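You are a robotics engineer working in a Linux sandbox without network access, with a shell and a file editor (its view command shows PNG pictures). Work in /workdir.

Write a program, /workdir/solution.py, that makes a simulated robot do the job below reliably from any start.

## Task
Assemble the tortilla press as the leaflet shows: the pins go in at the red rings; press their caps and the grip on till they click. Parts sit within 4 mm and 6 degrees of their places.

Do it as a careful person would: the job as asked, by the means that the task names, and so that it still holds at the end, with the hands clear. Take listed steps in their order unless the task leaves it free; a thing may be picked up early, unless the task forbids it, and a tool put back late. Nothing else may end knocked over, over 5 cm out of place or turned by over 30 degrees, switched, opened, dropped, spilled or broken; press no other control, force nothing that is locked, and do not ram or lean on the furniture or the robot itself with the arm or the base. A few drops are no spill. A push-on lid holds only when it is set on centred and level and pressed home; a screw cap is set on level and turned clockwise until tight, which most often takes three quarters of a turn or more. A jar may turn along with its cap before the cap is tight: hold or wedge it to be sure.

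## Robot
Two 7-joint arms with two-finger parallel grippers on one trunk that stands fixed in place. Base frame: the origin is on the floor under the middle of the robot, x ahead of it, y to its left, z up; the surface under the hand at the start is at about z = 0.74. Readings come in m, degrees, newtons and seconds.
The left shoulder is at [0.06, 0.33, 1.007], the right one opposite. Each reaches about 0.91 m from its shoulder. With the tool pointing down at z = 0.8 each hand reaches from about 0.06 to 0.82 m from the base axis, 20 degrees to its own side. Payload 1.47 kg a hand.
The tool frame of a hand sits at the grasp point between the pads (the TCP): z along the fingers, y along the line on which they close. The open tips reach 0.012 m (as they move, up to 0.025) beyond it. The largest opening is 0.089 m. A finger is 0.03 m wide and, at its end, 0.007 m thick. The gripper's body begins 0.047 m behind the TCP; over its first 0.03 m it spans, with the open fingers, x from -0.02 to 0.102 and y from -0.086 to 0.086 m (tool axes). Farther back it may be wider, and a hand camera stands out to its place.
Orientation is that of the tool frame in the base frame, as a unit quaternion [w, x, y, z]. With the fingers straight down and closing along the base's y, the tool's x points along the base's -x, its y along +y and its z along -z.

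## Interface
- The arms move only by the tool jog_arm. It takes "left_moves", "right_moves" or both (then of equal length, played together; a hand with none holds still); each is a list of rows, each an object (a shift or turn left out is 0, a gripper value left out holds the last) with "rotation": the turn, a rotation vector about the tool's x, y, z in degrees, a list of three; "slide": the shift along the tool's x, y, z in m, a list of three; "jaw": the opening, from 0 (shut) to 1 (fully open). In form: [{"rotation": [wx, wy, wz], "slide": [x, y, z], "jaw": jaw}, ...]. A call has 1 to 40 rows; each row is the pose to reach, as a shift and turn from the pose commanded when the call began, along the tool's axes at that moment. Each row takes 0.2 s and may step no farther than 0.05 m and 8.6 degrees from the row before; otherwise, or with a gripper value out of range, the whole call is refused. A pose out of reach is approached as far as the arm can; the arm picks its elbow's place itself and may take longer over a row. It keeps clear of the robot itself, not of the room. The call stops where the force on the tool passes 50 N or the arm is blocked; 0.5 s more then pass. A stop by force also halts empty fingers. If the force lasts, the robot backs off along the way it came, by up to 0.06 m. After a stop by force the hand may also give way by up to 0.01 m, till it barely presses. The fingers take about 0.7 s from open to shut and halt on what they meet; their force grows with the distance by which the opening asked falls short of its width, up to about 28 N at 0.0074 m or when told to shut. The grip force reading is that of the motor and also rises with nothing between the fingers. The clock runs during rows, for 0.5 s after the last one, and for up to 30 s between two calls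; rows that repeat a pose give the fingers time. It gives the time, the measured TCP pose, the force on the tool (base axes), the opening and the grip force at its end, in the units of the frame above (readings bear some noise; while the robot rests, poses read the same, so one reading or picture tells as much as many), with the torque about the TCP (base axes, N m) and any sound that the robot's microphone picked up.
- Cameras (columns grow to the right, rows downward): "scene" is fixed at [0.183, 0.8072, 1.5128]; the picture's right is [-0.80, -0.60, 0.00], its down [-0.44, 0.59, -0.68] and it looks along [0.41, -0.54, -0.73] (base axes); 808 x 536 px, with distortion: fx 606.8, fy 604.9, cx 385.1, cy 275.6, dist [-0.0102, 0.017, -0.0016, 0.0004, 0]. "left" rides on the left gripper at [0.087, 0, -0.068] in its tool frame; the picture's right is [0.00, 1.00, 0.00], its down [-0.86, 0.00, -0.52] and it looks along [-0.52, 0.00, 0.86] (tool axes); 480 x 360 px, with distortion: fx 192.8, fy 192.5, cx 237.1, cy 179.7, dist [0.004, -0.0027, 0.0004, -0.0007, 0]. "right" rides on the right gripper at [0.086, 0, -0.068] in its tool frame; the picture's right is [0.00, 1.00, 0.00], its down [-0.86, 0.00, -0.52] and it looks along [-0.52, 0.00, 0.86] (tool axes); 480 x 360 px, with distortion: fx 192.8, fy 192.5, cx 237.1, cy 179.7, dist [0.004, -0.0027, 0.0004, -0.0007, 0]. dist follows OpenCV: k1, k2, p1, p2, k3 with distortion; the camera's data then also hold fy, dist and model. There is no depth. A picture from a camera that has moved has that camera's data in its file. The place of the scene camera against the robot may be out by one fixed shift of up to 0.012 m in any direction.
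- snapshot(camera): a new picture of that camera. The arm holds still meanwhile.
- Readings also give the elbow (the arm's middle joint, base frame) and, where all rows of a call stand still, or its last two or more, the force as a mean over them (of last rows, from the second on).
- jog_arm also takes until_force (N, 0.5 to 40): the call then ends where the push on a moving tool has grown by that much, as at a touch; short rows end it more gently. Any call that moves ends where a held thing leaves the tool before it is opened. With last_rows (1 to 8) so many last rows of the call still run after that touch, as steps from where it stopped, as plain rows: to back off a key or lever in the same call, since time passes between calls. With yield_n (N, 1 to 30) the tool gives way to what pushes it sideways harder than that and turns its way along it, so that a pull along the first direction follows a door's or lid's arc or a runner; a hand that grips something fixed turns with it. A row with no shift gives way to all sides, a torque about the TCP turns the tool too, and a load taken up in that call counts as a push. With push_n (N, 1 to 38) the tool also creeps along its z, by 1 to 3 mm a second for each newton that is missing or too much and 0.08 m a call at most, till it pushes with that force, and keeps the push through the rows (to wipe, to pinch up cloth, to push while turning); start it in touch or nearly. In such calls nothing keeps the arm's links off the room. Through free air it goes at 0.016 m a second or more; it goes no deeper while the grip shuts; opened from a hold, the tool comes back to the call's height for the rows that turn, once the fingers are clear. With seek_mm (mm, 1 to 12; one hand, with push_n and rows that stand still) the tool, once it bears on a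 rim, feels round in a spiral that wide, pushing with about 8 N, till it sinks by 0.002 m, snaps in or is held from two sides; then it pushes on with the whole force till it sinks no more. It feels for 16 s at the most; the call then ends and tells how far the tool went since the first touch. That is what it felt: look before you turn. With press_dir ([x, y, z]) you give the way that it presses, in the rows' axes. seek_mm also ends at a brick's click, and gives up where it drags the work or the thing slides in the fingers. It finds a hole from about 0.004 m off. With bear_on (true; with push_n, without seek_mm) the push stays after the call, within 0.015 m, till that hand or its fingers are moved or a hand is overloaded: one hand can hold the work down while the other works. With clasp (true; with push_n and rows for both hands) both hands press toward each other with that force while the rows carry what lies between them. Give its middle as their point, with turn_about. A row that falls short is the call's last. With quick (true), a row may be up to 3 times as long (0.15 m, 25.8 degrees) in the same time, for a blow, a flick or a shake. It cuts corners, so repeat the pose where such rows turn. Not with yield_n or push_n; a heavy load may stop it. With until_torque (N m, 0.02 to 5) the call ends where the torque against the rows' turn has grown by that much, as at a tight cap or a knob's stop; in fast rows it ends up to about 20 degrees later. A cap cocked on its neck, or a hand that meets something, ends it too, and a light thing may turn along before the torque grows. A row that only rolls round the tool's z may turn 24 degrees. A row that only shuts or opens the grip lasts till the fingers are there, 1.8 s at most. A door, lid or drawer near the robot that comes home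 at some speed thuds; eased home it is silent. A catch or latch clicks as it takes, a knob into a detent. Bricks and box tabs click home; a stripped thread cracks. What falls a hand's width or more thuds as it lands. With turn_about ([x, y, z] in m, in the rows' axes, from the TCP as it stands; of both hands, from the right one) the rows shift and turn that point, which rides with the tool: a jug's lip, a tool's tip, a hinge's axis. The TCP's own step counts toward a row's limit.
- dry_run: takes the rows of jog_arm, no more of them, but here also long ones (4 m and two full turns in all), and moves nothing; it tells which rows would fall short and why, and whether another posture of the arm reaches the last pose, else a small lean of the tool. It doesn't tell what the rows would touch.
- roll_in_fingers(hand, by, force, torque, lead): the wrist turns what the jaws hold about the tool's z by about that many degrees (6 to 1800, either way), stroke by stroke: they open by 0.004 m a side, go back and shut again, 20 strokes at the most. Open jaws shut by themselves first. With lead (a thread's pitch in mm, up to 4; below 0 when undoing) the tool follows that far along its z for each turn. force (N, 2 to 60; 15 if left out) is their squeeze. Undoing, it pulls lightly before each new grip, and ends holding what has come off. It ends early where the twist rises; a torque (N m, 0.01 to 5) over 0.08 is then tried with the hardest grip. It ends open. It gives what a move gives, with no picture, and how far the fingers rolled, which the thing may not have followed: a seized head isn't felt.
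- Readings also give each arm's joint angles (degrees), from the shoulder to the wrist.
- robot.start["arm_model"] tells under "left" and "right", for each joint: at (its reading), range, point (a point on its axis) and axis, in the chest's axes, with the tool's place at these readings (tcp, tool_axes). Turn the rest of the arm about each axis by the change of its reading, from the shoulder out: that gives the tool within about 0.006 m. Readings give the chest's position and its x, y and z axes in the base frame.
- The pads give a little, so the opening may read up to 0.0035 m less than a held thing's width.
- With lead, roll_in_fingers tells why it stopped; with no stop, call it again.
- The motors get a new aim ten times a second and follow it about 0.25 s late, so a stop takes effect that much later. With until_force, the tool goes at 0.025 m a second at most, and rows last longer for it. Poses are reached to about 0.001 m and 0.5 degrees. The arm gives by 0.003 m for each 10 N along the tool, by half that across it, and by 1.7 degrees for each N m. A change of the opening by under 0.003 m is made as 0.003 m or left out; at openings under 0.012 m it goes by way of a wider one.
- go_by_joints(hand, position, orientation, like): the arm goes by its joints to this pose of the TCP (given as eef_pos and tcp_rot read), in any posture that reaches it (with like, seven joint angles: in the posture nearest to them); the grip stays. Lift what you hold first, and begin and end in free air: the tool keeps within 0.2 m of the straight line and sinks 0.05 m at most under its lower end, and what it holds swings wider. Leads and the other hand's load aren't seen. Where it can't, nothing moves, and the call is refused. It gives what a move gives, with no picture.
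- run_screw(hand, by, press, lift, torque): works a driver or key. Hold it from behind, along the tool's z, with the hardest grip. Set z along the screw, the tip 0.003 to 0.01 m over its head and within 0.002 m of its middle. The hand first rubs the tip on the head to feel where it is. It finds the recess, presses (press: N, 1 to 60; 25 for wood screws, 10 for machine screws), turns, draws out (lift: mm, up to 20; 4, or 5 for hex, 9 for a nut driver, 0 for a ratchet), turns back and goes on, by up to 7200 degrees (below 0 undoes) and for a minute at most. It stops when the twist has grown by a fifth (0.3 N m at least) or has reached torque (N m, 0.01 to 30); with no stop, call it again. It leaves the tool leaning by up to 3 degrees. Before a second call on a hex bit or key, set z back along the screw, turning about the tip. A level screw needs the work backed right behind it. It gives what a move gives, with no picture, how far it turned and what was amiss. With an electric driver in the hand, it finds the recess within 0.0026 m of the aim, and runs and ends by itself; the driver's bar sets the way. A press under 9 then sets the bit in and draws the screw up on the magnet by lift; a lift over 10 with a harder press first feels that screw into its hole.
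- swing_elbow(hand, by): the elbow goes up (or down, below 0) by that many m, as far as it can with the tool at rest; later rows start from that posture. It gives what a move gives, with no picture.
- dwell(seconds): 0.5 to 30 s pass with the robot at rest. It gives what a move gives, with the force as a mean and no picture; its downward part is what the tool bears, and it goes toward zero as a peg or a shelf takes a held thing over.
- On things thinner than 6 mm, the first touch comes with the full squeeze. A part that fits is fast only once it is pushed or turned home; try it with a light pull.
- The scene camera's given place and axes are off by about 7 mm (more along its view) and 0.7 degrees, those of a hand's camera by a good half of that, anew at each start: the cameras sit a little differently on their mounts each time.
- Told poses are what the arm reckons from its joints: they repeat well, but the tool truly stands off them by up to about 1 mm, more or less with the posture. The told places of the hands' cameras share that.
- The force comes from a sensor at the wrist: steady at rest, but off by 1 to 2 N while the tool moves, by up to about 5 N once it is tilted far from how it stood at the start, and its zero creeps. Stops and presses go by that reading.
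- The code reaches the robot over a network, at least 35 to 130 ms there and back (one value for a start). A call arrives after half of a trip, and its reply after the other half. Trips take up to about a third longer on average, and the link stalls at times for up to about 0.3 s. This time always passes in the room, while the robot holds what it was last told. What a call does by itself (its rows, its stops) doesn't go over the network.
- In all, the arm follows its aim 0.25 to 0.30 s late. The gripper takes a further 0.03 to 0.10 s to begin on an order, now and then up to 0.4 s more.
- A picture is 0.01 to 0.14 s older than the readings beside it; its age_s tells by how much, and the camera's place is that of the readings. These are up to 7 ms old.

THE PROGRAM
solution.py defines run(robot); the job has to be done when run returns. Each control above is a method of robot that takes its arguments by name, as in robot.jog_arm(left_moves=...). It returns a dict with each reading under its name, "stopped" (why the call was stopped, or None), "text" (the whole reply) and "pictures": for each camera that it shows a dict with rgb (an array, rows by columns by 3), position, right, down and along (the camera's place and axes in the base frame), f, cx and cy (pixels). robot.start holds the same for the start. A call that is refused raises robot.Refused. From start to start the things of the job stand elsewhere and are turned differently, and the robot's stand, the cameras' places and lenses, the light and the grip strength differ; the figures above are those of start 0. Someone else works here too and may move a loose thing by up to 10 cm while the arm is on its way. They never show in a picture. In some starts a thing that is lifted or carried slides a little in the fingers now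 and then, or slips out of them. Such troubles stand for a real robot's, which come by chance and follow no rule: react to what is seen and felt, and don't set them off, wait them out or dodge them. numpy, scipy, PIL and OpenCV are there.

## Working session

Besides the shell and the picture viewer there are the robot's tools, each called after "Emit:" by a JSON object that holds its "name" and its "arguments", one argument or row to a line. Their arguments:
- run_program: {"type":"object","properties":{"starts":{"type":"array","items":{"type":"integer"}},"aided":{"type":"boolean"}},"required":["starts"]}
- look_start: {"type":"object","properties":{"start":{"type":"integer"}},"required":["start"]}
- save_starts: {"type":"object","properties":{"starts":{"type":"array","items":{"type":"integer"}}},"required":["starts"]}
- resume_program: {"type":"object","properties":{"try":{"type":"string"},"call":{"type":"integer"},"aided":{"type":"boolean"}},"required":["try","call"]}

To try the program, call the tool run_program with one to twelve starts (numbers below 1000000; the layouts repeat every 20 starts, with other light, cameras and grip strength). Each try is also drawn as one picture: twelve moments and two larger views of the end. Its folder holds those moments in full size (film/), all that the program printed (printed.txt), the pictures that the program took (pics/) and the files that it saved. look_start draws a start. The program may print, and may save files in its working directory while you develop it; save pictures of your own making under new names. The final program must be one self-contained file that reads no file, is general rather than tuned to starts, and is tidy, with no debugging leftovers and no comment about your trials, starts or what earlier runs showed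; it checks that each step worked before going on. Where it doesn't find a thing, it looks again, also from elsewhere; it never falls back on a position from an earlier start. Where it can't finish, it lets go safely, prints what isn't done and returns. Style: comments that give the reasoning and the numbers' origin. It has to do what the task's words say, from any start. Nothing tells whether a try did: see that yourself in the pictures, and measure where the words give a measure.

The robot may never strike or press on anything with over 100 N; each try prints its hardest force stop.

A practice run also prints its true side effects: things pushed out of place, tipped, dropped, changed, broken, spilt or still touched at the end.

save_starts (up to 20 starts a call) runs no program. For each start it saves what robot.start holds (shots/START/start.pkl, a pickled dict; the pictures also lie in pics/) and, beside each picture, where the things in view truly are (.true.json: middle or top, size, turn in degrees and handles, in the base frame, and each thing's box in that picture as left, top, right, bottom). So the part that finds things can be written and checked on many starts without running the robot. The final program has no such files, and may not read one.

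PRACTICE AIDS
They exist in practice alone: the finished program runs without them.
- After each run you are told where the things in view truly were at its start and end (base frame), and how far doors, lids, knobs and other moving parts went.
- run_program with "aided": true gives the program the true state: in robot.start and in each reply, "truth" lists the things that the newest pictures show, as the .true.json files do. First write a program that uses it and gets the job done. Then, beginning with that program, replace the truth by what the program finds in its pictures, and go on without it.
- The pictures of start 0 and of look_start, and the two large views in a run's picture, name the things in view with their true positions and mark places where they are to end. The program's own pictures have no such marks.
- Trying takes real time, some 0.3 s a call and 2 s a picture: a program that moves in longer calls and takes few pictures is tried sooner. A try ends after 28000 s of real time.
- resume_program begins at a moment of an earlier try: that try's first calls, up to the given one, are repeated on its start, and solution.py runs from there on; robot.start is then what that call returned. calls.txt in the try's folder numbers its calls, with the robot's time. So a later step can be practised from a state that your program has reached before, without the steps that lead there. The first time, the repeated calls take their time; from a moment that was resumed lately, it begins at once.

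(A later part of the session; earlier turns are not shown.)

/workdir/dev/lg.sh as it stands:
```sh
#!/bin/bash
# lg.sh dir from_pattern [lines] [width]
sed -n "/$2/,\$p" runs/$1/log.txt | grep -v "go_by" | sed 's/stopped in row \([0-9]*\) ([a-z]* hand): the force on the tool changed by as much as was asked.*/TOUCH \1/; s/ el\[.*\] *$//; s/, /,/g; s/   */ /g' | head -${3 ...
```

```bash
cd /workdir; for r in runs/013*; do echo $r; grep -h "DROP\|FALLEN\|slipped" $r/log.txt | sed 's/PRINT //; s/, /,/g' | awk '/slipped/{next} /before/{b=$3" "$5" "$6; next} /after/{print "    ",b," -> ",$3,$5,$6; next} {print}' | head -22; done; dev/lg.sh 013_start54 "PICK lid" 16 170 | tail -7
```

```text
runs/013_start54
     [574.8,446.4,739.9] [-95.0,0.0,-0.0] 0.62  ->  [575.0,446.5,740.6] [-95.0,0.0,-0.0] 0.67
DROP pin carry 0.92 [503.0,208.0,887.0]
     [511.5,292.9,750.9] [67.0,3.0,0.0] 0.53  ->  [511.5,293.0,751.4] [67.0,5.0,0.0] 0.58
runs/013_start57
DROP pin lift [559.0,-174.0,805.0]
     [544.4,-204.9,751.0] [-108.0,3.0,0.0] 0.58  ->  [544.4,-204.9,751.0] [-108.0,3.0,0.0] 0.58
DROP cap carry 0.74 [670.0,-168.0,886.0]
     [599.2,-78.6,750.4] [121.0,0.0,-0.0] 0.51  ->  [598.9,-78.1,750.0] [120.0,6.0,1.0] 0.59
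DROP lever lift [620.0,16.0,799.0]
     [617.3,48.6,739.7] [-91.0,-0.0,0.0] 0.7  ->  [617.1,48.5,740.0] [-91.0,-1.0,0.0] 0.76
runs/013_start58
DROP pin lift [547.0,-197.0,825.0]
     [545.2,-204.4,751.0] [68.0,3.0,-0.0] 0.25  ->  [546.0,-202.5,756.1] [67.0,-8.0,-28.0] 0.63
DROP cap carry 0.24 [684.0,-92.0,885.0]
     [684.3,-91.3,750.5] [108.0,-0.0,0.0] 0.59  ->  [684.3,-91.3,750.5] [108.0,-0.0,0.0] 0.59
DROP lever carry 0.39 [610.0,55.0,875.0]
     [605.1,37.1,740.0] [-101.0,-0.0,-0.0] 0.11  ->  [603.7,34.9,746.8] [-100.0,9.0,-1.0] 0.34
     [601.0,37.3,740.0] [-100.0,0.0,0.0] 0.28  ->  [602.9,32.4,748.1] [-100.0,-15.0,-2.0] 0.36
     [604.6,39.3,748.1] [-100.0,-15.0,-2.0] 0.12  ->  [602.8,29.6,743.5] [-101.0,-16.0,0.0] 0.3
     [605.2,31.0,740.0] [-100.0,0.0,-0.0] 0.21  ->  [603.0,29.7,743.6] [-100.0,-16.0,0.0] 0.37
     [605.2,31.2,740.0] [-100.0,-0.0,-0.0] 0.21  ->  [603.2,29.5,744.0] [-100.0,-16.0,0.0] 0.38
     [605.6,36.7,740.0] [79.0,0.0,0.0] 0.13  ->  [603.5,34.9,746.4] [80.0,6.0,-0.0] 0.29
runs/013_start60
DROP lever carry 0.62 [620.0,153.0,876.0]
     [658.1,100.8,739.9] [84.0,-0.0,0.0] 0.09  ->  [658.1,100.8,739.9] [84.0,-0.0,0.0] 0.09
     [665.5,114.3,739.9] [84.0,-0.0,0.0] 0.03  ->  [649.8,80.8,714.0] [86.0,18.0,-34.0] 0.21
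     [648.7,106.2,740.0] [-96.0,-0.0,0.0] 0.3  ->  [648.7,106.2,740.0] [-96.0,-0.0,0.0] 0.3
     [732.4,108.6,740.0] [-96.0,-0.0,-0.0] 0.02  ->  [732.4,108.6,740.0] [-96.0,-0.0,-0.0] 0.02
     [705.2,106.4,740.0] [-96.0,-0.0,0.0] 0.09  ->  [705.2,106.4,740.0] [-96.0,-0.0,0.0] 0.09
     [639.1,118.5,787.2] [-96.0,-0.0,0.0] 0.12  ->  [639.2,110.3,786.5] [-96.0,-11.0,-0.0] 0.25
     [637.8,112.0,786.3] [-96.0,-11.0,-0.0] 0.08  ->  [636.2,109.6,797.4] [-97.0,-16.0,1.0] 0.14
runs/013_start61
DROP lid carry 0.77 [573.0,171.0,874.0]
runs/013_start62
DROP lid lift [667.0,409.0,803.0]
     [666.3,408.9,740.2] [62.0,-0.0,0.0] 0.59  ->  [666.4,409.1,740.6] [62.0,-0.0,0.0] 0.63
DROP pin lift [549.0,-141.0,847.0]
     [551.6,-171.0,751.0] [86.0,3.0,0.0] 0.08  ->  [551.8,-159.2,755.1] [85.0,-6.0,-25.0] 0.4
DROP cap lift [703.0,-78.0,868.0]
     [650.2,-67.8,750.8] [170.0,-90.0,-104.0] 0.73  ->  [650.4,-68.0,750.9] [172.0,-89.0,-104.0] 0.8
runs/013_start63
DROP pin lift [477.0,-238.0,808.0]
     [476.2,-241.9,760.3] [92.0,0.0,-0.0] 0.54  ->  [476.3,-241.3,760.4] [92.0,3.0,-1.0] 0.58
DROP cap carry 0.30 [723.0,-108.0,885.0]
     [711.0,-75.0,750.8] [173.0,-90.0,-116.0] 0.62  ->  [710.9,-75.2,751.4] [-131.0,-89.0,-171.0] 0.68
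runs/013_start65
DROP lid lift [574.0,550.0,817.0]
     [575.2,550.6,739.7] [1.0,-0.0,-0.0] 0.6  ->  [575.2,550.6,739.7] [1.0,-0.0,-0.0] 0.6
DROP pin lift [494.0,-34.0,874.0]
     [494.7,-41.7,751.0] [82.0,3.0,-0.0] 0.26  ->  [494.3,-42.5,751.0] [86.0,-15.0,-1.0] 0.54
DROP lever lift [736.0,115.0,823.0]
     [736.6,120.4,739.6] [-95.0,0.0,-0.0] 0.58  ->  [736.7,120.2,739.0] [-94.0,1.0,0.0] 0.65
DROP pin lift [548.0,-38.0,835.0]
     [520.3,-42.0,751.0] [47.0,3.0,-0.0] 0.33  ->  [522.4,-40.4,753.1] [43.0,-15.0,-15.0] 0.61
DROP cap carry 0.85 [504.0,278.0,885.0]
     [504.4,279.0,855.0] [95.0,-0.0,0.0] 0.6  ->  [504.4,279.0,855.0] [95.0,-0.0,0.0] 0.6
DROP grip carry 0.47 [749.0,142.0,889.0]
     [644.9,169.8,752.5] [166.0,-0.0,-0.0] 0.44  ->  [644.8,170.4,753.2] [163.0,-0.0,-11.0] 0.65
PRINT lid: the lid slipped out of the fingers
 LOCATE lid
 # 40 t101 jog 10.0 L [585.6,445.8,899.1] -4/0 w0.0 F[-0.28,-0.09,-0.1] 
 # 42 t105 jog L [591.9,417.4,947.2] -60/0 w88.9 F[-0.02,-0.07,-0.06]
 # 43 snap left
 fit lid 0.82 [1.3,-2.3,-0.0] [0.0,0.0,1.5]
 # 45 t109 jog L [598.5,403.6,934.5] -90/0 w88.9 F[-0.15,-0.21,0.14]
```

```bash
cd /workdir && wc -l src/*.py && cat dev/build.sh && ls runs | tail -20
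```

```text
   211 src/a_geometry.py
   178 src/b_parts.py
   417 src/c_vision.py
   218 src/d_world.py
   153 src/e_arms.py
   298 src/f_planner.py
   324 src/g_handler.py
   420 src/h_job.py
  2219 total
#!/bin/bash
# build.sh final | dev [experiment]
cd /workdir
if [ "$1" = final ]; then cat src/*.py | grep -v '# DEV$' > solution.py
else cat src/*.py > solution.py; grep -q '^def run' solution.py || echo 'def run(robot): pass' >> solution.py; cat dev/rec.py $2 >> solution.py; fi
python -m py_compile solution.py && wc -l solution.py
012_start52
012_start53
012_start54
012_start55
012_start56
012_start57
012_start58
012_start59
012_start62
012_start64
012_start66
012_start67
013_start54
013_start57
013_start58
013_start60
013_start61
013_start62
013_start63
013_start65
```

```bash
cd /workdir && cat src/a_geometry.py src/b_parts.py
```

```text
"""Assemble a tortilla press with two arms.

The leaflet's order is: lid on the base, pin through the short posts, its cap, lever between the
tall posts, pin through them, its cap, grip on the lever's peg. Pins enter at the red rings.

Every part has a model made of convex solids. It is found by its colour and outline, then measured
by fitting the model's edges to the pictures of the hand cameras. Grasps are not fixed: they are
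chosen from many, by reach and clearance, both where the part lies and where it is to go. Each step
ends with a look at its result, and is repeated from the state that this look shows if it failed.

Poses are 4 x 4 matrices in metres, angles are degrees, and model dimensions are millimetres.
"""
import contextlib
import copy
import itertools
from functools import cached_property, lru_cache

import cv2
import numpy as np
from numpy.linalg import inv, norm
from scipy.spatial import ConvexHull
from scipy.spatial.transform import Rotation

MM = 1e-3
BENCH = 0.74  # height of the work surface, from the task
UP = np.array([0.0, 0.0, 1.0])
SIDE = {"left": 1, "right": -1}
OTHER = {"left": "right", "right": "left"}


class Setback(Exception):
    """An action did not go as planned; the step can be tried again after a new look."""


# ---------------------------------------------------------------------------------------- geometry

def unit(v):
    return v / np.maximum(norm(v, axis=-1, keepdims=True), 1e-12)


def ramp(value, zero, one):
    """0 at `zero`, 1 at `one`, linear between them and constant outside."""
    return np.clip((value - zero) / (one - zero), 0, 1)


def wrap(angle):
    return (angle + 180) % 360 - 180


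def pose_of(place, rotation):
    pose = np.eye(4)
    pose[:3, :3], pose[:3, 3] = rotation.as_matrix(), place
    return pose


def frame(x=0.0, y=0.0, z=0.0, yaw=0.0, pitch=0.0, roll=0.0):
    return pose_of((x, y, z), Rotation.from_euler("ZYX", (yaw, pitch, roll), degrees=True))


def twist(step):
    """The pose for a shift and a rotation vector (in radians), as six numbers."""
    return pose_of(step[:3], Rotation.from_rotvec(step[3:]))


def untwist(pose):
    return np.r_[pose[:3, 3], Rotation.from_matrix(pose[:3, :3]).as_rotvec()]


def carry(pose, points):
    """Points as seen from outside one pose, or outside each of a stack of poses."""
    if pose.ndim == 2:
        return points @ pose[:3, :3].T + pose[:3, 3]
    return points @ np.swapaxes(pose[..., :3, :3], -1, -2) + pose[..., None, :3, 3]


def shifted(pose, by):
    moved = pose.copy()
    moved[..., :3, 3] += by
    return moved


def apart(a, b):
    """Distance and angle between two poses."""
    step = untwist(inv(a) @ b)
    return norm(step[:3]), np.degrees(norm(step[3:]))


def between(a, b, share):
    return a @ twist(share * untwist(inv(a) @ b))


def heading(vector):
    return np.degrees(np.arctan2(vector[..., 1], vector[..., 0]))


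def box(xs, ys, zs):
    return np.array(list(itertools.product(xs, ys, zs)), float) * MM


def rod(stations, sides, axis=0, at=(0, 0, 0)):
    """A prism or cone along one axis, from (place on the axis, width across flats) pairs."""
    angles = (np.arange(sides) + 0.5) * 2 * np.pi / sides
    ring = np.c_[np.cos(angles), np.sin(angles)] / 2 / np.cos(np.pi / sides)
    corners = np.vstack([np.c_[np.full(sides, place), ring * width] for place, width in stations])
    return (np.roll(corners, axis, axis=1) + at) * MM


class Shape:
    """A union of convex solids, with points along its edges for edge fitting and clearance tests.

    `circles` are holes and painted rings on upright faces: (centre, outward normal, diameter).
    """

    def __init__(self, solids, circles=(), spacing=4 * MM):
        self.solids = solids
        self.corners = np.vstack(solids)
        self.low, self.high = self.corners.min(0), self.corners.max(0)
        hulls = [ConvexHull(solid) for solid in solids]
        planes = [np.unique(hull.equations.round(6), axis=0) for hull in hulls]
        self.planes = np.vstack(planes)
        self.first_plane = np.cumsum([0] + [len(p) for p in planes[:-1]])
        rows = [row for index, hull in enumerate(hulls) for row in self._edges(hull, index, spacing)]
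        for centre, normal, diameter in circles:
            across = np.cross(normal, UP)
            for angle in np.arange(16) * np.pi / 8:
                out = UP * np.cos(angle) + across * np.sin(angle)
                rows.append(np.r_[(centre + out * diameter / 2) * MM, np.cross(normal, out),
                                  normal, normal, 1, diameter * MM * np.pi / 16, -1])
        rows = np.array(rows)
        self.points, self.tangents, self.normal_a, self.normal_b = np.split(rows[:, :12], 4, axis=1)
        self.sharp, self.lengths, self.solid_of = rows[:, 12] > 0, rows[:, 13], rows[:, 14].astype(int)
        # An evenly spread rank for each point, to thin them out in far views (golden ratio steps).
        self.rank = np.arange(len(rows)) * 0.618034 % 1

    @staticmethod
    def _edges(hull, index, spacing):
        for facet, corners in enumerate(hull.simplices):
            for opposite, neighbour in enumerate(hull.neighbors[facet]):
                a, b = hull.equations[facet, :3], hull.equations[neighbour, :3]
                if neighbour < facet or a @ b > 0.9995:
                    continue
                start, end = hull.points[np.delete(corners, opposite)]
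                length = norm(end - start)
                count = max(1, int(length / spacing))
                sharp = a @ b < 0.85  # facets of round parts show only on the outline
                for share in (np.arange(count) + 0.5) / count:
                    yield np.r_[start + share * (end - start), (end - start) / length, a, b, sharp,
                                length / count, index]

    def distance(self, points):
        """Distance of points from the shape, negative inside; beside a corner it errs low."""
        heights = points @ self.planes[:, :3].T + self.planes[:, 3]
        return np.maximum.reduceat(heights, self.first_plane, axis=-1).min(-1)

    def near(self, points, within):
        """Like distance, but only up to `within`, which spares the work for far points."""
        close = ((points > self.low - within) & (points < self.high + within)).all(-1)
        result = np.full(close.shape, within)
        if close.any():
            result[close] = np.minimum(self.distance(points[close]), within)
        return result

    def hides(self, eye, points, grown=0.0):
        """Whether the line from each point to the eye passes through the shape."""
        height = points @ self.planes[:, :3].T + self.planes[:, 3] - grown
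        rate = (eye - points) @ self.planes[:, :3].T
        crossing = -height / np.where(rate == 0, 1e-12, rate)
        enter = np.maximum.reduceat(np.where(rate < 0, crossing, 0), self.first_plane, axis=1)
        leave = np.minimum.reduceat(np.where(rate < 0, 1, crossing), self.first_plane, axis=1)
        return (np.maximum(enter, 0) < np.minimum(leave, 1)).any(1)


def gap(shape, pose, obstacles, within=0.03):
    """The least distance between a shape and (shape, pose) obstacles, counted up to `within`."""
    least = within
    for other, other_pose in obstacles:
        relative = inv(other_pose) @ pose
        corners = carry(relative, shape.corners)
        if (corners.min(0) > other.high + within).any() or (corners.max(0) < other.low - within).any():
            continue
        least = min(least, other.near(np.vstack([corners, carry(relative, shape.points)]), within).min(),
                    shape.near(carry(inv(relative), other.points), within).min())
    return least


def corner_gaps(shape, poses, obstacles, within=0.01):
    """A quick, hopeful version of gap for many poses at once, from the shape's corners alone."""
    corners = carry(poses, shape.corners)
    low, high = corners.reshape(-1, 3).min(0, initial=9), corners.reshape(-1, 3).max(0, initial=-9)
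    least = np.full(poses.shape[:-2], within)
    for other, pose in obstacles:
        span = carry(pose, other.corners)
        if (span.min(0) < high + within).all() and (span.max(0) > low - within).all():
            least = np.minimum(least, other.near(carry(inv(pose), corners), within).min(-1))
    return least


def cheapest(costs, extra, limit=np.inf, slack=0.0):
    """The least sum of a table of costs and a slow `extra(*index) -> (cost, result)`, and its result.

    Once there is a result, entries that could beat it by no more than `slack` are passed over.
    """
    best = limit, None
    for flat in np.argsort(costs, axis=None):
        index = np.unravel_index(flat, costs.shape)
        if costs[index] + slack * (best[1] is not None) >= best[0]:
            break
        cost, result = extra(*index)
        if costs[index] + cost < best[0]:
            best = costs[index] + cost, result
    return best

# ------------------------------------------------------------------------------------------ models
# All dimensions were measured on pictures of the parts and of the gripper, taken from many sides.

OPEN = 0.089  # largest opening
PAD_HALF_WIDTH, PAD_LENGTH, PAD_THICKNESS = 14.8, 38, 7.4
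# The told place of either hand camera in its tool frame (picture right, down, along).
TOLD_MOUNT = twist(np.array([0.0866, 0, -0.0679, -0.4259, -0.4262, 1.5286]))


def tip_reach(opening):
    """How far the fingertips stand beyond the TCP: they swing on 55 mm links, 12 mm when open."""
    return (12 + np.sqrt(55 ** 2 - (opening / MM / 2 - 9) ** 2) - 42.04) * MM


@lru_cache(maxsize=None)
def _hand_shape(millimetres, with_camera):
    tip, y, x = tip_reach(millimetres * MM) / MM, millimetres / 2, PAD_HALF_WIDTH
    root = tip - PAD_LENGTH
    solids = [box((-20, 20), (-50, 50), (-47, -80))]
    for k in (1, -1):
        solids += [box((-x, x), (k * y, k * (y + PAD_THICKNESS)), (tip, root)),
                   box((-10, 10), (k * y, k * (y + 11.5)), (tip - 12, root)),
                   np.vstack([box((-17, 17), (k * y, k * (y + 17)), (root, -60)),
                              box((-17, 17), (k * (y + 42),), (root - 18, -60))])]
    if with_camera:
        solids += [np.vstack([box((-20, 20), (-50, 50), (-80,)), box((-42, 42), (-52, 52), (-110, -170))]),
                   rod([(-300, 104), (-170, 104)], 8, axis=2),
                   np.vstack([box((65, 115), (-25, 25), (-52, -105)), box((30,), (-12, 12), (-130, -150))])]
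    return Shape(solids, spacing=6 * MM)


def hand_shape(opening, with_camera=True):
    """Fingers, links and body in the tool frame; with the camera also the wrist."""
    return _hand_shape(int(round(np.clip(opening, 0, OPEN) / MM)), with_camera)


class Pinch:
    """Two opposite faces that the pads can take: the frame's y is the line of closing."""

    def __init__(self, pose, width, half_x, half_z, slides):
        self.pose, self.width, self.slides = pose, width * MM, slides
        self.face = box(np.arange(1 - half_x, half_x, 2), (0,), np.linspace(-0.9, 0.9, 7) * half_z)
        self.most_covered = min(1, PAD_HALF_WIDTH / half_x)


class Kind:
    """What is known about one sort of part.

    outlines: for the search, (poses in which it can lie on a level, height, rectangles of its top view);
              the first pose is the usual one, and the others come about only by a fall
    turns:    angles by which an outline is ambiguous
    bore:     where along x its mouth is, and how wide
    nose:     how many of its solids, the last ones, tell its front from its back
    """

    def __init__(self, shape, colour, outlines=(), turns=(0,), pinches=(), bore=None, nose=0):
        self.shape, self.colour, self.outlines = shape, colour, outlines
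        self.turns, self.pinches, self.bore = turns, pinches, bore
        self.nose = Part("nose", Kind(Shape(shape.solids[-nose:], spacing=2 * MM), colour)) if nose else None
        self.body = Shape(shape.solids[:-nose], spacing=1) if nose else None
        self.steel = (shape.solid_of == 1) & (colour == "grey")  # the edge points of a pin's shaft
        # Points well inside the solids: wherever they are seen, the part's colour must show.
        middles = np.array([solid.mean(0) for solid in shape.solids])
        keep = (shape.solid_of >= 0) & (shape.rank < 150 / len(shape.rank))
        self.inside = 0.6 * shape.points[keep] + 0.4 * middles[shape.solid_of[keep]]


# The press frame has its origin on the bench under the middle of the plate, x toward the red
# rings and y toward the short posts. Both bores are given as (y, z).
LID_BORE, LEVER_BORE = (116.5, 54.8), (-117.2, 91.2)
POST_INNER, POST_OUTER, POST_NEAR, POST_FAR = 19.6, 41.4, 97, 137
PLATE_TOP, LID_SEAT, RING = 28.9, 29.9, 33  # rounded edges make the plate look lower than it is
RIB_TOP, LID_HOLE = 46.0, (116.3, 24.3)  # in the lid's frame: origin under the middle of its plate
LEVER_HALF, LEVER_HIGH, LEVER_HOLE = 97, 27.5, (-79.4, 14.2)  # origin under the middle of the bar
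PEG_END = 126
HEAD_HALF, PIN_END = 8.3, 107  # pins, caps and the grip point along x, the way that they go on
CAP_HALF, CAP_DEPTH = 9.3, 13
GRIP_HALF = 34.9


def post_outline(side, bore):
    """One post as a solid and its circles; both bores lie 20 mm under the tops of their posts."""
    (y, z), end = bore, np.sign(bore[0])
    solid = box((side * POST_INNER, side * POST_OUTER), (end * POST_NEAR, end * POST_FAR), (4, z + 19.5))
    circles = [(np.array([side * POST_OUTER, y, z]), (side, 0, 0), 11),
               (np.array([side * POST_INNER, y, z]), (-side, 0, 0), 11)]
    return solid, circles + [(np.array([POST_OUTER, y, z]), (1, 0, 0), RING)] * (side > 0)


def landmark_kinds(bore):
    """What a hand sees past its load at either end of a bore: the red ring, and the far post."""
    ring = rod([(POST_OUTER - 0.2, RING), (POST_OUTER, RING)], 32, at=(0, *bore))
    post, holes = post_outline(-1, bore)
    return Kind(Shape([ring], post_outline(1, bore)[1][:1]), "red"), Kind(Shape([post], holes), "brown")


def base_kind():
    solids, circles, pinches = [box((-94.6, 94.6), (-94.6, 94.6), (4, PLATE_TOP))], [], []
    for bore in (LID_BORE, LEVER_BORE):
        end = np.sign(bore[0])
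        solids.append(box((-POST_INNER, POST_INNER), (end * POST_NEAR, end * POST_FAR), (4, 27.2)))
        for side in (1, -1):
            solid, its_circles = post_outline(side, bore)
            solids.append(solid)
            circles += its_circles
            # To slide the base, the pads take the top 30 mm of a post across its 40 mm side.
            pinches.append(Pinch(frame(*solid.mean(0)[:2], solid[:, 2].max() - 15 * MM), 40, 11, 15, (0,)))
    outline = ([np.eye(4)], PLATE_TOP, [(-95, 95, -95, 95), (-41, 41, -137, 137)])
    return Kind(Shape(solids, circles), "brown", [outline], (0, 90, 180, 270), pinches, nose=2)


def lid_kind():
    half = 17.7
    shape = Shape([box((-94.5, 94.5), (-94.5, 94.5), (0, 16.6)),
                   box((-half, half), (-84.5, 98), (16.6, RIB_TOP)),
                   box((-half, half), (99.3, 135), (5, RIB_TOP))],
                  [(np.array([k * half, *LID_HOLE]), (k, 0, 0), 11) for k in (1, -1)])
    # The tongue puts the centre of mass 9 mm off the middle of the plate.
    pinch = Pinch(frame(0, 9 * MM, 32 * MM, yaw=90), 2 * half, 15, 14, (0,))
    outline = ([np.eye(4)], 17, [(-95, 95, -95, 95), (-18, 18, 95, 135)])
    return Kind(shape, "tan", [outline], (0, 90, 180, 270), [pinch], nose=1)


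def lever_kind():
    half, middle = 17.8, LEVER_HOLE[1]
    shape = Shape([box((-half, half), (-LEVER_HALF, LEVER_HALF), (0, LEVER_HIGH)),
                   rod([(LEVER_HALF, 11.6), (PEG_END - 4, 11.6), (PEG_END, 8)], 16, 1, (0, 0, middle))],
                  [(np.array([k * half, *LEVER_HOLE]), (k, 0, 0), 11) for k in (1, -1)])
    pinches = [Pinch(frame(0, 3 * MM, 14 * MM, yaw=90), 2 * half, 94, 13, range(-30, 61, 15))]
    outline = ([np.eye(4)], 20, [(-18, 18, -97, 97), (-6, 6, 97, 126)])
    return Kind(shape, "tan", [outline], (0, 180), pinches, nose=1)


def flats(width, half_length, slides, rolls=(0,)):
    """Pinches on opposite flats of an octagon that lies along x; a flat is 0.414 widths wide."""
    return [Pinch(frame(roll=roll), width, half_length, 0.207 * width, slides) for roll in rolls]


def pin_kind():
    shape = Shape([rod([(-HEAD_HALF, 21), (HEAD_HALF, 21)], 8),
                   rod([(HEAD_HALF, 9.9), (PIN_END - 5, 9.9), (PIN_END, 5.6)], 16)], spacing=3 * MM)
    # It lies level in its rest; on the bench it dips by (21 - 9.9) / 2 over its shaft's length.
    rectangles = [(-8, 8, -10, 10), (8, 106, -5, 5)]
    outlines = [([frame(z=11 * MM, pitch=3.4)], 9, rectangles), ([frame(z=20.3 * MM)], 20, rectangles)]
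    return Kind(shape, "grey", outlines, (0,), flats(21, HEAD_HALF, range(-15, 16, 3)))


def cap_kind():
    shape = Shape([rod([(-CAP_HALF - 1.5, 18), (-CAP_HALF, 21), (CAP_HALF, 21)], 8)], spacing=2.5 * MM)
    rests = [frame(z=10.5 * MM), frame(z=CAP_HALF * MM, pitch=90), frame(z=(CAP_HALF + 1.5) * MM, pitch=-90)]
    pinches = flats(21, CAP_HALF, range(-15, 16, 3), (0, 45, 90, 135))
    pinches.append(Pinch(frame(x=-0.7 * MM, yaw=90), 2 * CAP_HALF + 1.5, 8, 8, (-5, 0, 5)))
    outline = (rests, 11, [(-11, 11, -11, 11)])
    return Kind(shape, "dark", [outline], range(0, 180, 30), pinches, (CAP_HALF, 10.3))


def grip_kind():
    shape = Shape([rod([(-GRIP_HALF, 17), (6 - GRIP_HALF, 24.6), (GRIP_HALF, 24.6)], 8)], spacing=3 * MM)
    outline = ([frame(z=12.5 * MM)], 13, [(-35, 35, -13, 13)])
    return Kind(shape, "red", [outline], (0, 180), flats(24.9, GRIP_HALF, range(-15, 16, 5)), (GRIP_HALF, 14))


def rest_kind():
    shape = Shape([box((k * 22, k * 30), (-41.8, 41.8), (0, 20.8)) for k in (1, -1)])
    return Kind(shape, "tan")


class Part:
    """One thing on the bench."""

    def __init__(self, name, kind):
        self.name, self.kind, self.shape = name, kind, kind.shape
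        self.pose = self.last_place = None
        self.front_known = False  # from afar, the two ends of most parts look alike
        self.fallen = False  # if so it may stand on end, or lie tilted on something
        # While it is held: by which hand, the tool's pose in the part's frame, the width, and whence.
        self.hand = self.grasp = self.width = self.origin = None
```

```bash
cd /workdir && cat src/c_vision.py
```

```text
# ------------------------------------------------------------------------------------------ vision

class Camera:
    """What has been learnt about one hand camera: its offset from the told place, and its colours."""

    def __init__(self):
        self.offset = np.eye(4)
        self.wood = np.zeros(3)


class View:
    """One picture, with the hands that were in the way when it was taken."""

    def __init__(self, picture, camera, opening, other_hand=None):
        self.camera = camera
        self.image = cv2.GaussianBlur(picture["rgb"].astype(np.float32), (0, 0), 0.6)
        axes = np.c_[picture["right"], picture["down"], picture["along"]]
        self.told = pose_of(picture["position"], Rotation.from_matrix(axes))
        self.tool = self.told @ inv(TOLD_MOUNT)
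        self.focal = np.array([picture["f"], picture.get("fy", picture["f"])])
        self.centre = np.array([picture["cx"], picture["cy"]])
        self.distortion = picture.get("dist", (0,) * 5)
        self.hands = [(hand_shape(opening, False), self.tool)] + ([other_hand] if other_hand else [])
        self.height, self.width = self.image.shape[:2]

    @property
    def pose(self):
        return self.told @ self.camera.offset

    @property
    def eye(self):
        return self.pose[:3, 3]

    def moved(self, tool, other_hands):
        """The same camera at another tool pose with the jaws open, to tell what it would show."""
        view = copy.copy(self)
        view.told, view.hands = tool @ TOLD_MOUNT, [(hand_shape(OPEN, False), tool)] + other_hands
        return view

    def pixels(self, points):
        local = carry(inv(self.pose), points)
        x, y = (np.clip(local[..., i] / np.maximum(local[..., 2], 1e-3), -2, 2) for i in (0, 1))
        k1, k2, p1, p2, k3 = self.distortion
        r2 = x * x + y * y
        radial = 1 + r2 * (k1 + r2 * (k2 + r2 * k3))
        return np.stack([x * radial + 2 * p1 * x * y + p2 * (r2 + 2 * x * x),
                         y * radial + p1 * (r2 + 2 * y * y) + 2 * p2 * x * y], -1) * self.focal + self.centre

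    def shows(self, points, obstacles):
        """Which points are in the picture and not hidden; the gripper's body fills the last rows."""
        pixels = self.pixels(points)
        seen = ((pixels > 4) & (pixels < (self.width - 5, 0.89 * self.height))).all(-1)
        for (shape, pose), grown in [(h, 1.2 * MM) for h in self.hands] + [(o, 0) for o in obstacles]:
            if seen.any():
                back = inv(pose)
                seen[seen] = ~shape.hides(carry(back, self.eye), carry(back, points[seen]), grown)
        return seen

    @cached_property
    def tints(self):
        """Log red/green, log green/blue and log green: a colour cast only adds a constant to them."""
        logs = np.log(self.image + 8)
        return np.dstack([logs[..., 0] - logs[..., 1], logs[..., 1] - logs[..., 2], logs[..., 1]])

    def likeness(self, colour, pixels):
        """How much the picture has the named colour at these pixels (0 to 1), against the bench's wood.

        The limits lie halfway between the values that the materials show under different lights.
        """
        red, yellow, bright = np.moveaxis(sample(self.tints, pixels) - self.camera.wood, -1, 0)
        not_green = ramp(red, -0.42, -0.3)
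        grey = ramp(red + yellow, -0.1, -0.25) * not_green
        if colour == "wood":
            return ramp(np.abs(red), 0.12, 0.07) * ramp(np.abs(yellow), 0.14, 0.08) * ramp(bright, -0.9, -0.6)
        if colour == "tan":
            return ramp(yellow + 0.2 * np.maximum(bright, 0), 0.04, 0.1) * ramp(red - yellow, 0.1, 0.03)
        if colour == "brown":
            return ramp(red - yellow / 2, 0.08, 0.17) * ramp(red - 2 * yellow, 0.8, 0.6)
        if colour == "red":
            return ramp(red - 2 * yellow, 0.5, 0.8)
        if colour == "dark":
            black = ramp(bright, -0.7, -1) * ramp(red, 0.1, 0)
            return np.maximum(grey * ramp(bright, 0.2, -0.05), black * not_green)
        if colour == "white":
            return grey * ramp(bright, 0.0, 0.15)
        if colour == "steel":
            return grey * ramp(bright, -1.3, -0.9)
        return grey


def sample(image, pixels, interpolation=cv2.INTER_LINEAR):
    pixels = pixels.astype(np.float32)
    return cv2.remap(image, pixels[..., 0], pixels[..., 1], interpolation, borderMode=cv2.BORDER_REPLICATE)


def scan_lines(view, points, tangents, reach):
    """Lines across model edges, `reach` pixels each way in half pixels.

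    Also returns the edges' directions, and how far each moves along its line per metre of its point.
    """
    pixels = view.pixels(points)
    along = unit(view.pixels(points + tangents * 1e-4) - pixels)
    across = np.c_[-along[:, 1], along[:, 0]]
    rates = ((view.pixels(points + 1e-5 * np.eye(3)[:, None]) - pixels) * across).sum(2).T / 1e-5
    return pixels[:, None] + np.arange(-reach, reach + 0.01, 0.5)[:, None] * across[:, None], along, rates


def edge_profiles(view, points, tangents, reach, by_hue=None):
    """The rates of some edges, and along each scan the contrast (0 if no edge) and the exact offset.

    Edges marked `by_hue` ignore brightness: the highlight on a steel shaft outshines its outline.
    """
    line, along, rates = scan_lines(view, points, tangents, reach + 1)
    profile = sum(sample(view.image, line + k * along[:, None], cv2.INTER_CUBIC) for k in (-1.3, 0, 1.3)) / 3
    if by_hue is not None:
        hue = 700 * profile[by_hue] / (profile[by_hue].sum(2, keepdims=True) + 30)
        profile[by_hue] = hue - hue.mean(2, keepdims=True)
    slope = norm(profile[:, 2:] - profile[:, :-2], axis=2)
    before, middle, after = slope[:, :-2], slope[:, 1:-1], slope[:, 2:]
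    peak = (middle >= before) & (middle > after)
    between_steps = 0.25 * (before - after) / np.minimum(before - 2 * middle + after, -1e-6)
    return rates, peak * middle, np.arange(-reach, reach + 0.01, 0.5) + peak * between_steps


def nearest_edges(contrast, exact, reach):
    """Pick one edge from each scan: any clear one will do, so contrast counts little above 25."""
    merit = np.minimum(contrast, 25 + 0.1 * contrast) * np.exp(-(exact / reach) ** 2)
    best = np.arange(len(merit)), merit.argmax(1)
    return exact[best], contrast[best]


def visible_edges(view, shape, pose, obstacles, creases=True):
    """Indices of the outline and crease points that the view shows, about 3 pixels apart or more."""
    rays = carry(inv(pose), view.eye) - shape.points
    toward = unit(rays)
    a, b = (toward * shape.normal_a).sum(1), (toward * shape.normal_b).sum(1)
    edge = ((a > 0) != (b > 0)) | (creases & shape.sharp & (np.minimum(a, b) > 0.15))
    length = shape.lengths * norm(np.cross(toward, shape.tangents), axis=1) * view.focal[0] / norm(rays, axis=1)
    index = np.flatnonzero(edge & (shape.rank < length / 3))
    lifted = shape.points[index] + 1.5 * MM * toward[index]  # so that an edge does not hide itself
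    return index[view.shows(carry(pose, lifted), [(shape, pose)] + obstacles)]


def scan_part(view, part, pose, index, reach):
    """The scans across a part's edges, with their rates by the part's pose and the camera's offset."""
    local = part.shape.points[index]
    points = carry(pose, local)
    tangents = part.shape.tangents[index] @ pose[:3, :3].T
    rates, *scans = edge_profiles(view, points, tangents, reach, part.kind.steel[index])
    in_part, in_camera = rates @ pose[:3, :3], rates @ view.pose[:3, :3]
    by_pose = np.c_[in_part, np.cross(local, in_part)]
    by_camera = -np.c_[in_camera, np.cross(carry(inv(view.pose), points), in_camera)]
    return scans, by_pose, by_camera


def colour_steps(view, part, pose, index, reach):
    """Along each scan, how much more of the part's colour lies just inside than just outside."""
    shape, turn = part.shape, pose[:3, :3].T
    line, _, rates = scan_lines(view, carry(pose, shape.points[index]), shape.tangents[index] @ turn, reach + 2)
    colour = np.where(part.kind.steel[index, None], *(view.likeness(c, line) for c in ("steel", part.kind.colour)))
    colour = cv2.blur(colour.astype(np.float32), (5, 1))
    outward = np.sign((rates * ((shape.normal_a + shape.normal_b)[index] @ turn)).sum(1))
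    return (colour[:, :-8] - colour[:, 8:]) * outward[:, None]


def in_place(offsets, contrast, reach):
    """1 for a clear edge just where the model has it, less for faint ones and for outliers."""
    return ramp(contrast, 3, 13) / (1 + (offsets / (0.3 * reach)) ** 2) ** 2


def edge_equations(view, part, pose, index, reach):
    """Residuals, weights and rates for a least-squares step."""
    scans, by_pose, by_camera = scan_part(view, part, pose, index, reach)
    offsets, contrast = nearest_edges(*scans, reach)
    # Edges are good to 0.4 pixel, but the errors along one part are worth only some 60 independent ones.
    weights = in_place(offsets, contrast, reach) / 0.4 ** 2 * min(1, 60 / len(index))
    return offsets, weights, by_pose, by_camera


def spread(pose, about, millimetres, degrees):
    """A pose's likely errors along and round the axes of `about`, as six columns in its own axes."""
    relative = inv(pose) @ about
    turn, place = relative[:3, :3], relative[:3, 3]
    adjoint = np.block([[turn, np.cross(place, turn.T).T], [np.zeros((3, 3)), turn]])
    return adjoint * np.r_[np.multiply(millimetres, MM), np.radians(degrees)]


def on_level(pose):
    """The spread for a part that lies on something level: free to slide and turn, not to tip."""
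    return spread(pose, frame(*pose[:3, 3]), (9, 9, 0.3), (0.1, 0.1, 7))


def vote_pose(part, pose, errors, view, obstacles):
    """Try a grid over the three largest of the `errors`, and take the pose with most edges in place."""
    for scale in (1, 0.25):
        index = visible_edges(view, part.shape, pose, obstacles)
        if len(index) < 8:
            break
        index = index[::len(index) // 150 + 1]
        effect = scan_part(view, part, pose, index, 1)[1] @ errors * scale
        loosest = np.argsort(np.abs(effect).mean(0))[3:]
        grid = box(*[np.linspace(-1000, 1000, 13)] * 3)
        moves = grid @ effect[:, loosest].T
        reach = int(min(np.abs(moves).max(), 50)) + 2
        contrast = scan_part(view, part, pose, index, reach)[0][0]
        width = max(1.5, np.abs(effect[:, loosest]).mean() / 4)  # in half pixels; bridges the grid's steps
        votes = cv2.GaussianBlur(ramp(contrast, 5, 20).astype(np.float32), (0, 1), width) * 2.5 * width
        votes = np.minimum(votes, 1) ** 2
        rim = np.isin(index, visible_edges(view, part.shape, pose, obstacles, creases=False))
        votes += rim[:, None] * colour_steps(view, part, pose, index, reach)
        slots = np.clip((2 * (moves + reach)).round().astype(int), 0, votes.shape[1] - 1)
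        # By their leverage, the few points on a bar's ends get as much say as the many on its sides.
        effect = effect[:, loosest]
        say = (effect @ inv(effect.T @ effect + 0.25 * np.eye(3)) * effect).sum(1) / 3
        score = votes[np.arange(len(index)), slots] @ say - 0.01 * (grid ** 2).sum(1)
        pose = pose @ twist(errors[:, loosest] @ grid[score.argmax()] * scale)
    return pose


def fit_pose(part, start, errors, views, obstacles):
    """Move the model from `start` until its edges lie on those in the views: vote, then Gauss-Newton."""
    prior = inv(errors @ errors.T)
    pose = vote_pose(part, start, errors, views[0], obstacles)
    for round_, reach in enumerate((3, 3, 2, 1.5, 1.5)):
        if round_ % 3 == 0:
            shown = [visible_edges(view, part.shape, pose, obstacles) for view in views]
        matrix, vector = prior.copy(), -prior @ untwist(inv(start) @ pose)
        for view, index in zip(views, shown):
            if len(index):
                offsets, weights, rates, _ = edge_equations(view, part, pose, index, reach)
                matrix += rates.T @ (rates * weights[:, None])
                vector += rates.T @ (weights * offsets)
        pose = pose @ twist(np.linalg.solve(matrix, vector))
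    return pose


def agreement(part, pose, views, obstacles):
    """How well the views bear out a pose (0 to 1): edges in place, times colour in place.

    The long edges of a bar still fit when it has slid along itself, so the edges that fix x and
    those that fix y are counted apart, and the worse of the two has half the say.
    """
    hits, shares, colours = [], [], []
    for view in views:
        index = visible_edges(view, part.shape, pose, obstacles, creases=False)  # in shade, creases vanish
        if len(index):
            scans, rates, _ = scan_part(view, part, pose, index, 3)
            offsets, contrast = nearest_edges(*scans, 3)
            # A steel shaft mirrors the bench along its sides, and so looks up to a pixel slimmer.
            hits.append(in_place(offsets / (1 + part.kind.steel[index]), contrast, 3))
            shares.append(unit(rates[:, :3])[:, :2] ** 2)
        inside = carry(pose, part.kind.inside)
        inside = inside[view.shows(inside, obstacles)]
        if len(inside):
            pixels = view.pixels(inside)[None]
            # In some lights the tan parts can hardly be told from the bench.
            woody = 0.45 * view.likeness("wood", pixels) * (part.kind.colour == "tan")
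            colours.append(np.maximum(view.likeness(part.kind.colour, pixels), woody)[0])
    if not colours or sum(map(len, hits)) < 8:
        return 0.0
    hits, shares = np.concatenate(hits), np.vstack(shares)
    worse = ((hits @ shares + hits.mean()) / (shares.sum(0) + 1)).min()
    return float(np.sqrt(hits.mean() * worse) * ramp(np.concatenate(colours).mean(), 0.15, 0.6))


def bore_shade(part, pose, view, obstacles):
    """How much darker than its rim the middle of the front face is (log ratio), or None if it is hidden."""
    half, diameter = part.kind.bore
    middle, rim = (carry(pose, rod([(half, size)], 12)) for size in (0.45 * diameter, diameter + 4))
    if unit(carry(inv(pose), view.eye))[0] < 0.35 or view.shows(np.vstack([middle, rim]), obstacles).mean() < 0.8:
        return None
    grey = view.image.mean(2)
    inner, outer = (np.median(sample(grey, view.pixels(points)[None])) for points in (middle, rim))
    return float(np.log((outer + 4) / (inner + 4)))


def calibrate_on_fingers(views):
    """Shift a camera until the outline of its own open fingers is where the pictures have it.

    The told place is several millimetres out. The fingers are black, so the brightest value of each
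    pixel over all views gives them the best contrast.
    """
    view, camera = views[0], views[0].camera
    image, view.image = view.image, np.max([v.image for v in views], axis=0)
    x, y, tip = PAD_HALF_WIDTH, OPEN / MM / 2 - 0.1, 10.7  # the rounded tip looks 1.3 mm short
    back = y + PAD_THICKNESS
    lines = (((-x, y, tip - 3), (-x, y, tip - 33), 14, (0, -1, 0)),
             ((3 - x, y, tip), (x - 5, y, tip), 8, (0, -1, 0)),
             ((x, y + 2.5, tip), (x, back - 1.5, tip), 4, (0, 0, 1)),
             ((x, back, tip - 2), (x, back, tip - 11), 6, (0, 1, 0)))
    rows = np.array([np.array([point * MM, unit(np.subtract(end, start)), outward]) * (1, k, 1)
                     for k in (1, -1) for start, end, count, outward in lines
                     for point in np.linspace(start, end, count)])
    points = carry(view.tool, rows[:, 0])
    tangents, outward = (rows[:, i] @ view.tool[:3, :3].T for i in (1, 2))
    pixels = view.pixels(points)
    across = unit(view.pixels(points + tangents * 1e-4) - pixels)[:, ::-1] * (-1, 1)
    across *= np.sign(((view.pixels(points + outward * 1e-4) - pixels) * across).sum(1))[:, None]
    # First a plain search over 16 mm each way, for dark inside the outline and bright outside.
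    shifts = box(*[np.linspace(-16, 16, 27)] * 3)
    moved = view.pixels(points - shifts[:, None] @ view.pose[:3, :3].T)
    shade = cv2.GaussianBlur(np.log(view.image.mean(2) + 20), (0, 0), 1.2)
    step = np.clip(sample(shade, moved + 1.5 * across) - sample(shade, moved - 1.5 * across), -0.5, 0.5)
    camera.offset = camera.offset @ frame(*shifts[step.mean(1).argmax()])
    for reach in (3, 2, 1.5, 1.5):
        rates, *scans = edge_profiles(view, points, tangents, reach)
        offsets, contrast = nearest_edges(*scans, reach)
        weights = (contrast > 12) / (1 + (offsets / (0.3 * reach)) ** 2)
        shift = np.linalg.lstsq(-rates @ view.pose[:3, :3] * weights[:, None], offsets * weights, rcond=None)
        camera.offset = camera.offset @ frame(*shift[0])
    view.image = image


def calibrate_on_parts(parts, views):
    """Fit the cameras' offsets and the parts' poses to all the views at once.

    The fingers have fixed where each camera sees its TCP, to under a millimetre; what is left is
    mainly a turn about that point, which the task puts at some tenths of a degree.
    """
    cameras = list({id(view.camera): view.camera for view in views}.values())
    starts = [part.pose for part in parts] + [camera.offset for camera in cameras]
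    spreads = [on_level(part.pose) for part in parts]
    spreads += [spread(TOLD_MOUNT, np.eye(4), (0.3,) * 3, (0.5,) * 3) for _ in cameras]
    priors = [inv(errors @ errors.T) for errors in spreads]
    poses = list(starts)
    for reach in (7, 6, 5, 4, 3, 3, 2, 2, 1.5):
        matrix, vector = np.zeros((6 * len(poses),) * 2), np.zeros(6 * len(poses))
        for k, (start, pose, prior) in enumerate(zip(starts, poses, priors)):
            matrix[6 * k:6 * k + 6, 6 * k:6 * k + 6] = prior
            vector[6 * k:6 * k + 6] = -prior @ untwist(inv(start) @ pose)
        for view, (k, part) in itertools.product(views, enumerate(parts)):
            index = visible_edges(view, part.shape, part.pose, [(p.shape, p.pose) for p in parts if p != part])
            if len(index):
                offsets, weights, *rates = edge_equations(view, part, part.pose, index, reach)
                c = len(parts) + cameras.index(view.camera)
                slots, rates = np.r_[6 * k:6 * k + 6, 6 * c:6 * c + 6], np.hstack(rates)
                matrix[np.ix_(slots, slots)] += rates.T @ (rates * weights[:, None])
                vector[slots] += rates.T @ (weights * offsets)
        poses = [pose @ twist(step) for pose, step in zip(poses, np.linalg.solve(matrix, vector).reshape(-1, 6))]
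        for part, pose in zip(parts, poses):
            part.pose = pose
        for camera, pose in zip(cameras, poses[len(parts):]):
            camera.offset = pose


# A plan of all that the arms can reach, for the search: rows run along x, columns along y.
CELL = 2.5 * MM
PLAN = np.dstack(np.meshgrid(np.arange(0.25, 1.05, CELL), np.arange(-0.55, 0.8, CELL), indexing="ij"))


def cell_of(points):
    return (points[..., :2] - PLAN[0, 0]) / CELL


def read_plan(layer, points):
    cells = np.clip(cell_of(points).round().astype(int), 0, np.subtract(PLAN.shape[:2], 1))
    return layer[cells[..., 0], cells[..., 1]]


def plan_view(views, colour, heights, covers=()):
    """The views' likeness to a colour (or with None their tints), laid on a surface of given heights.

    Hands and the (shape, pose) `covers` are left out. Near, steep views count most. Returns the
    mean and where there is one.
    """
    points = np.dstack([PLAN, np.broadcast_to(heights, PLAN.shape[:2])])
    total = weight = 0
    for view in views:
        valid = np.zeros((view.height, view.width), np.uint8)
        valid[2:int(0.89 * view.height), 2:-2] = 1
        for shape, pose in view.hands + list(covers):
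            for solid in shape.solids:
                corners = carry(pose, solid)
                if carry(inv(view.pose), corners)[:, 2].min() > 0.01:
                    cv2.fillConvexPoly(valid, cv2.convexHull(view.pixels(corners).astype(np.int32)), 0)
        valid = cv2.erode(valid, np.ones((5, 5), np.uint8))
        pixels = view.pixels(points)
        share = sample(valid, pixels, cv2.INTER_NEAREST) / norm(points - view.eye, axis=2) ** 3
        layer = view.likeness(colour, pixels) if colour else sample(view.tints, pixels)
        total = total + share[..., None] * np.atleast_3d(layer)
        weight = weight + share
    return np.squeeze(total / np.maximum(weight, 1e-9)[..., None]).astype(np.float32), weight > 0


def learn_wood(views):
    """Take the bench's colour in one camera: the median of the warm tints that cover most of it."""
    tints, seen = plan_view(views, None, BENCH)
    tints = tints[seen & (PLAN[..., 0] > 0.4) & (PLAN[..., 0] < 0.8)]
    warm = (tints[:, 0] > 0.08) & (tints[:, 0] < 0.35) & (tints[:, 1] > 0.15) & (tints[:, 1] < 0.5)
    views[0].camera.wood = np.median(tints[warm & (tints[:, 2] > 4)], axis=0).astype(np.float32)


def outline_matches(layer, rectangles, allowed, count):
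    """The best (score, cell, yaw) for an outline: the colour inside it, less that in a band round it."""
    corners = [box((x0, x1), (y0, y1), (0,)) for x0, x1, y0, y1 in rectangles]
    radius = norm(np.vstack(corners), axis=1).max()
    half = int(radius / CELL) + 6
    best, best_yaw = np.full(layer.shape, -1, np.float32), np.zeros(layer.shape)
    for yaw in np.arange(0, 360, 4 if radius > 0.05 else 10):
        inner = np.zeros((2 * half + 1,) * 2, np.uint8)
        for rectangle in corners:
            cells = carry(frame(yaw=yaw), rectangle)[:, 1::-1] / CELL + half
            cv2.fillConvexPoly(inner, cv2.convexHull((16 * cells).astype(np.int32)), 1, shift=4)
        band = cv2.dilate(inner, np.ones((9, 9), np.uint8)) - inner
        score = cv2.filter2D(layer, -1, (inner / inner.sum() - band / band.sum()).astype(np.float32))
        best_yaw[score > best] = yaw
        best = np.maximum(best, score)
    best[~allowed] = -1
    matches = []
    for _ in range(count):
        cell = np.unravel_index(best.argmax(), best.shape)
        if best[cell] > 0.15:
            matches.append((best[cell], cell, best_yaw[cell]))
        best[norm(PLAN - PLAN[cell], axis=2) < max(0.02, radius / 4)] = -1
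    return matches
```

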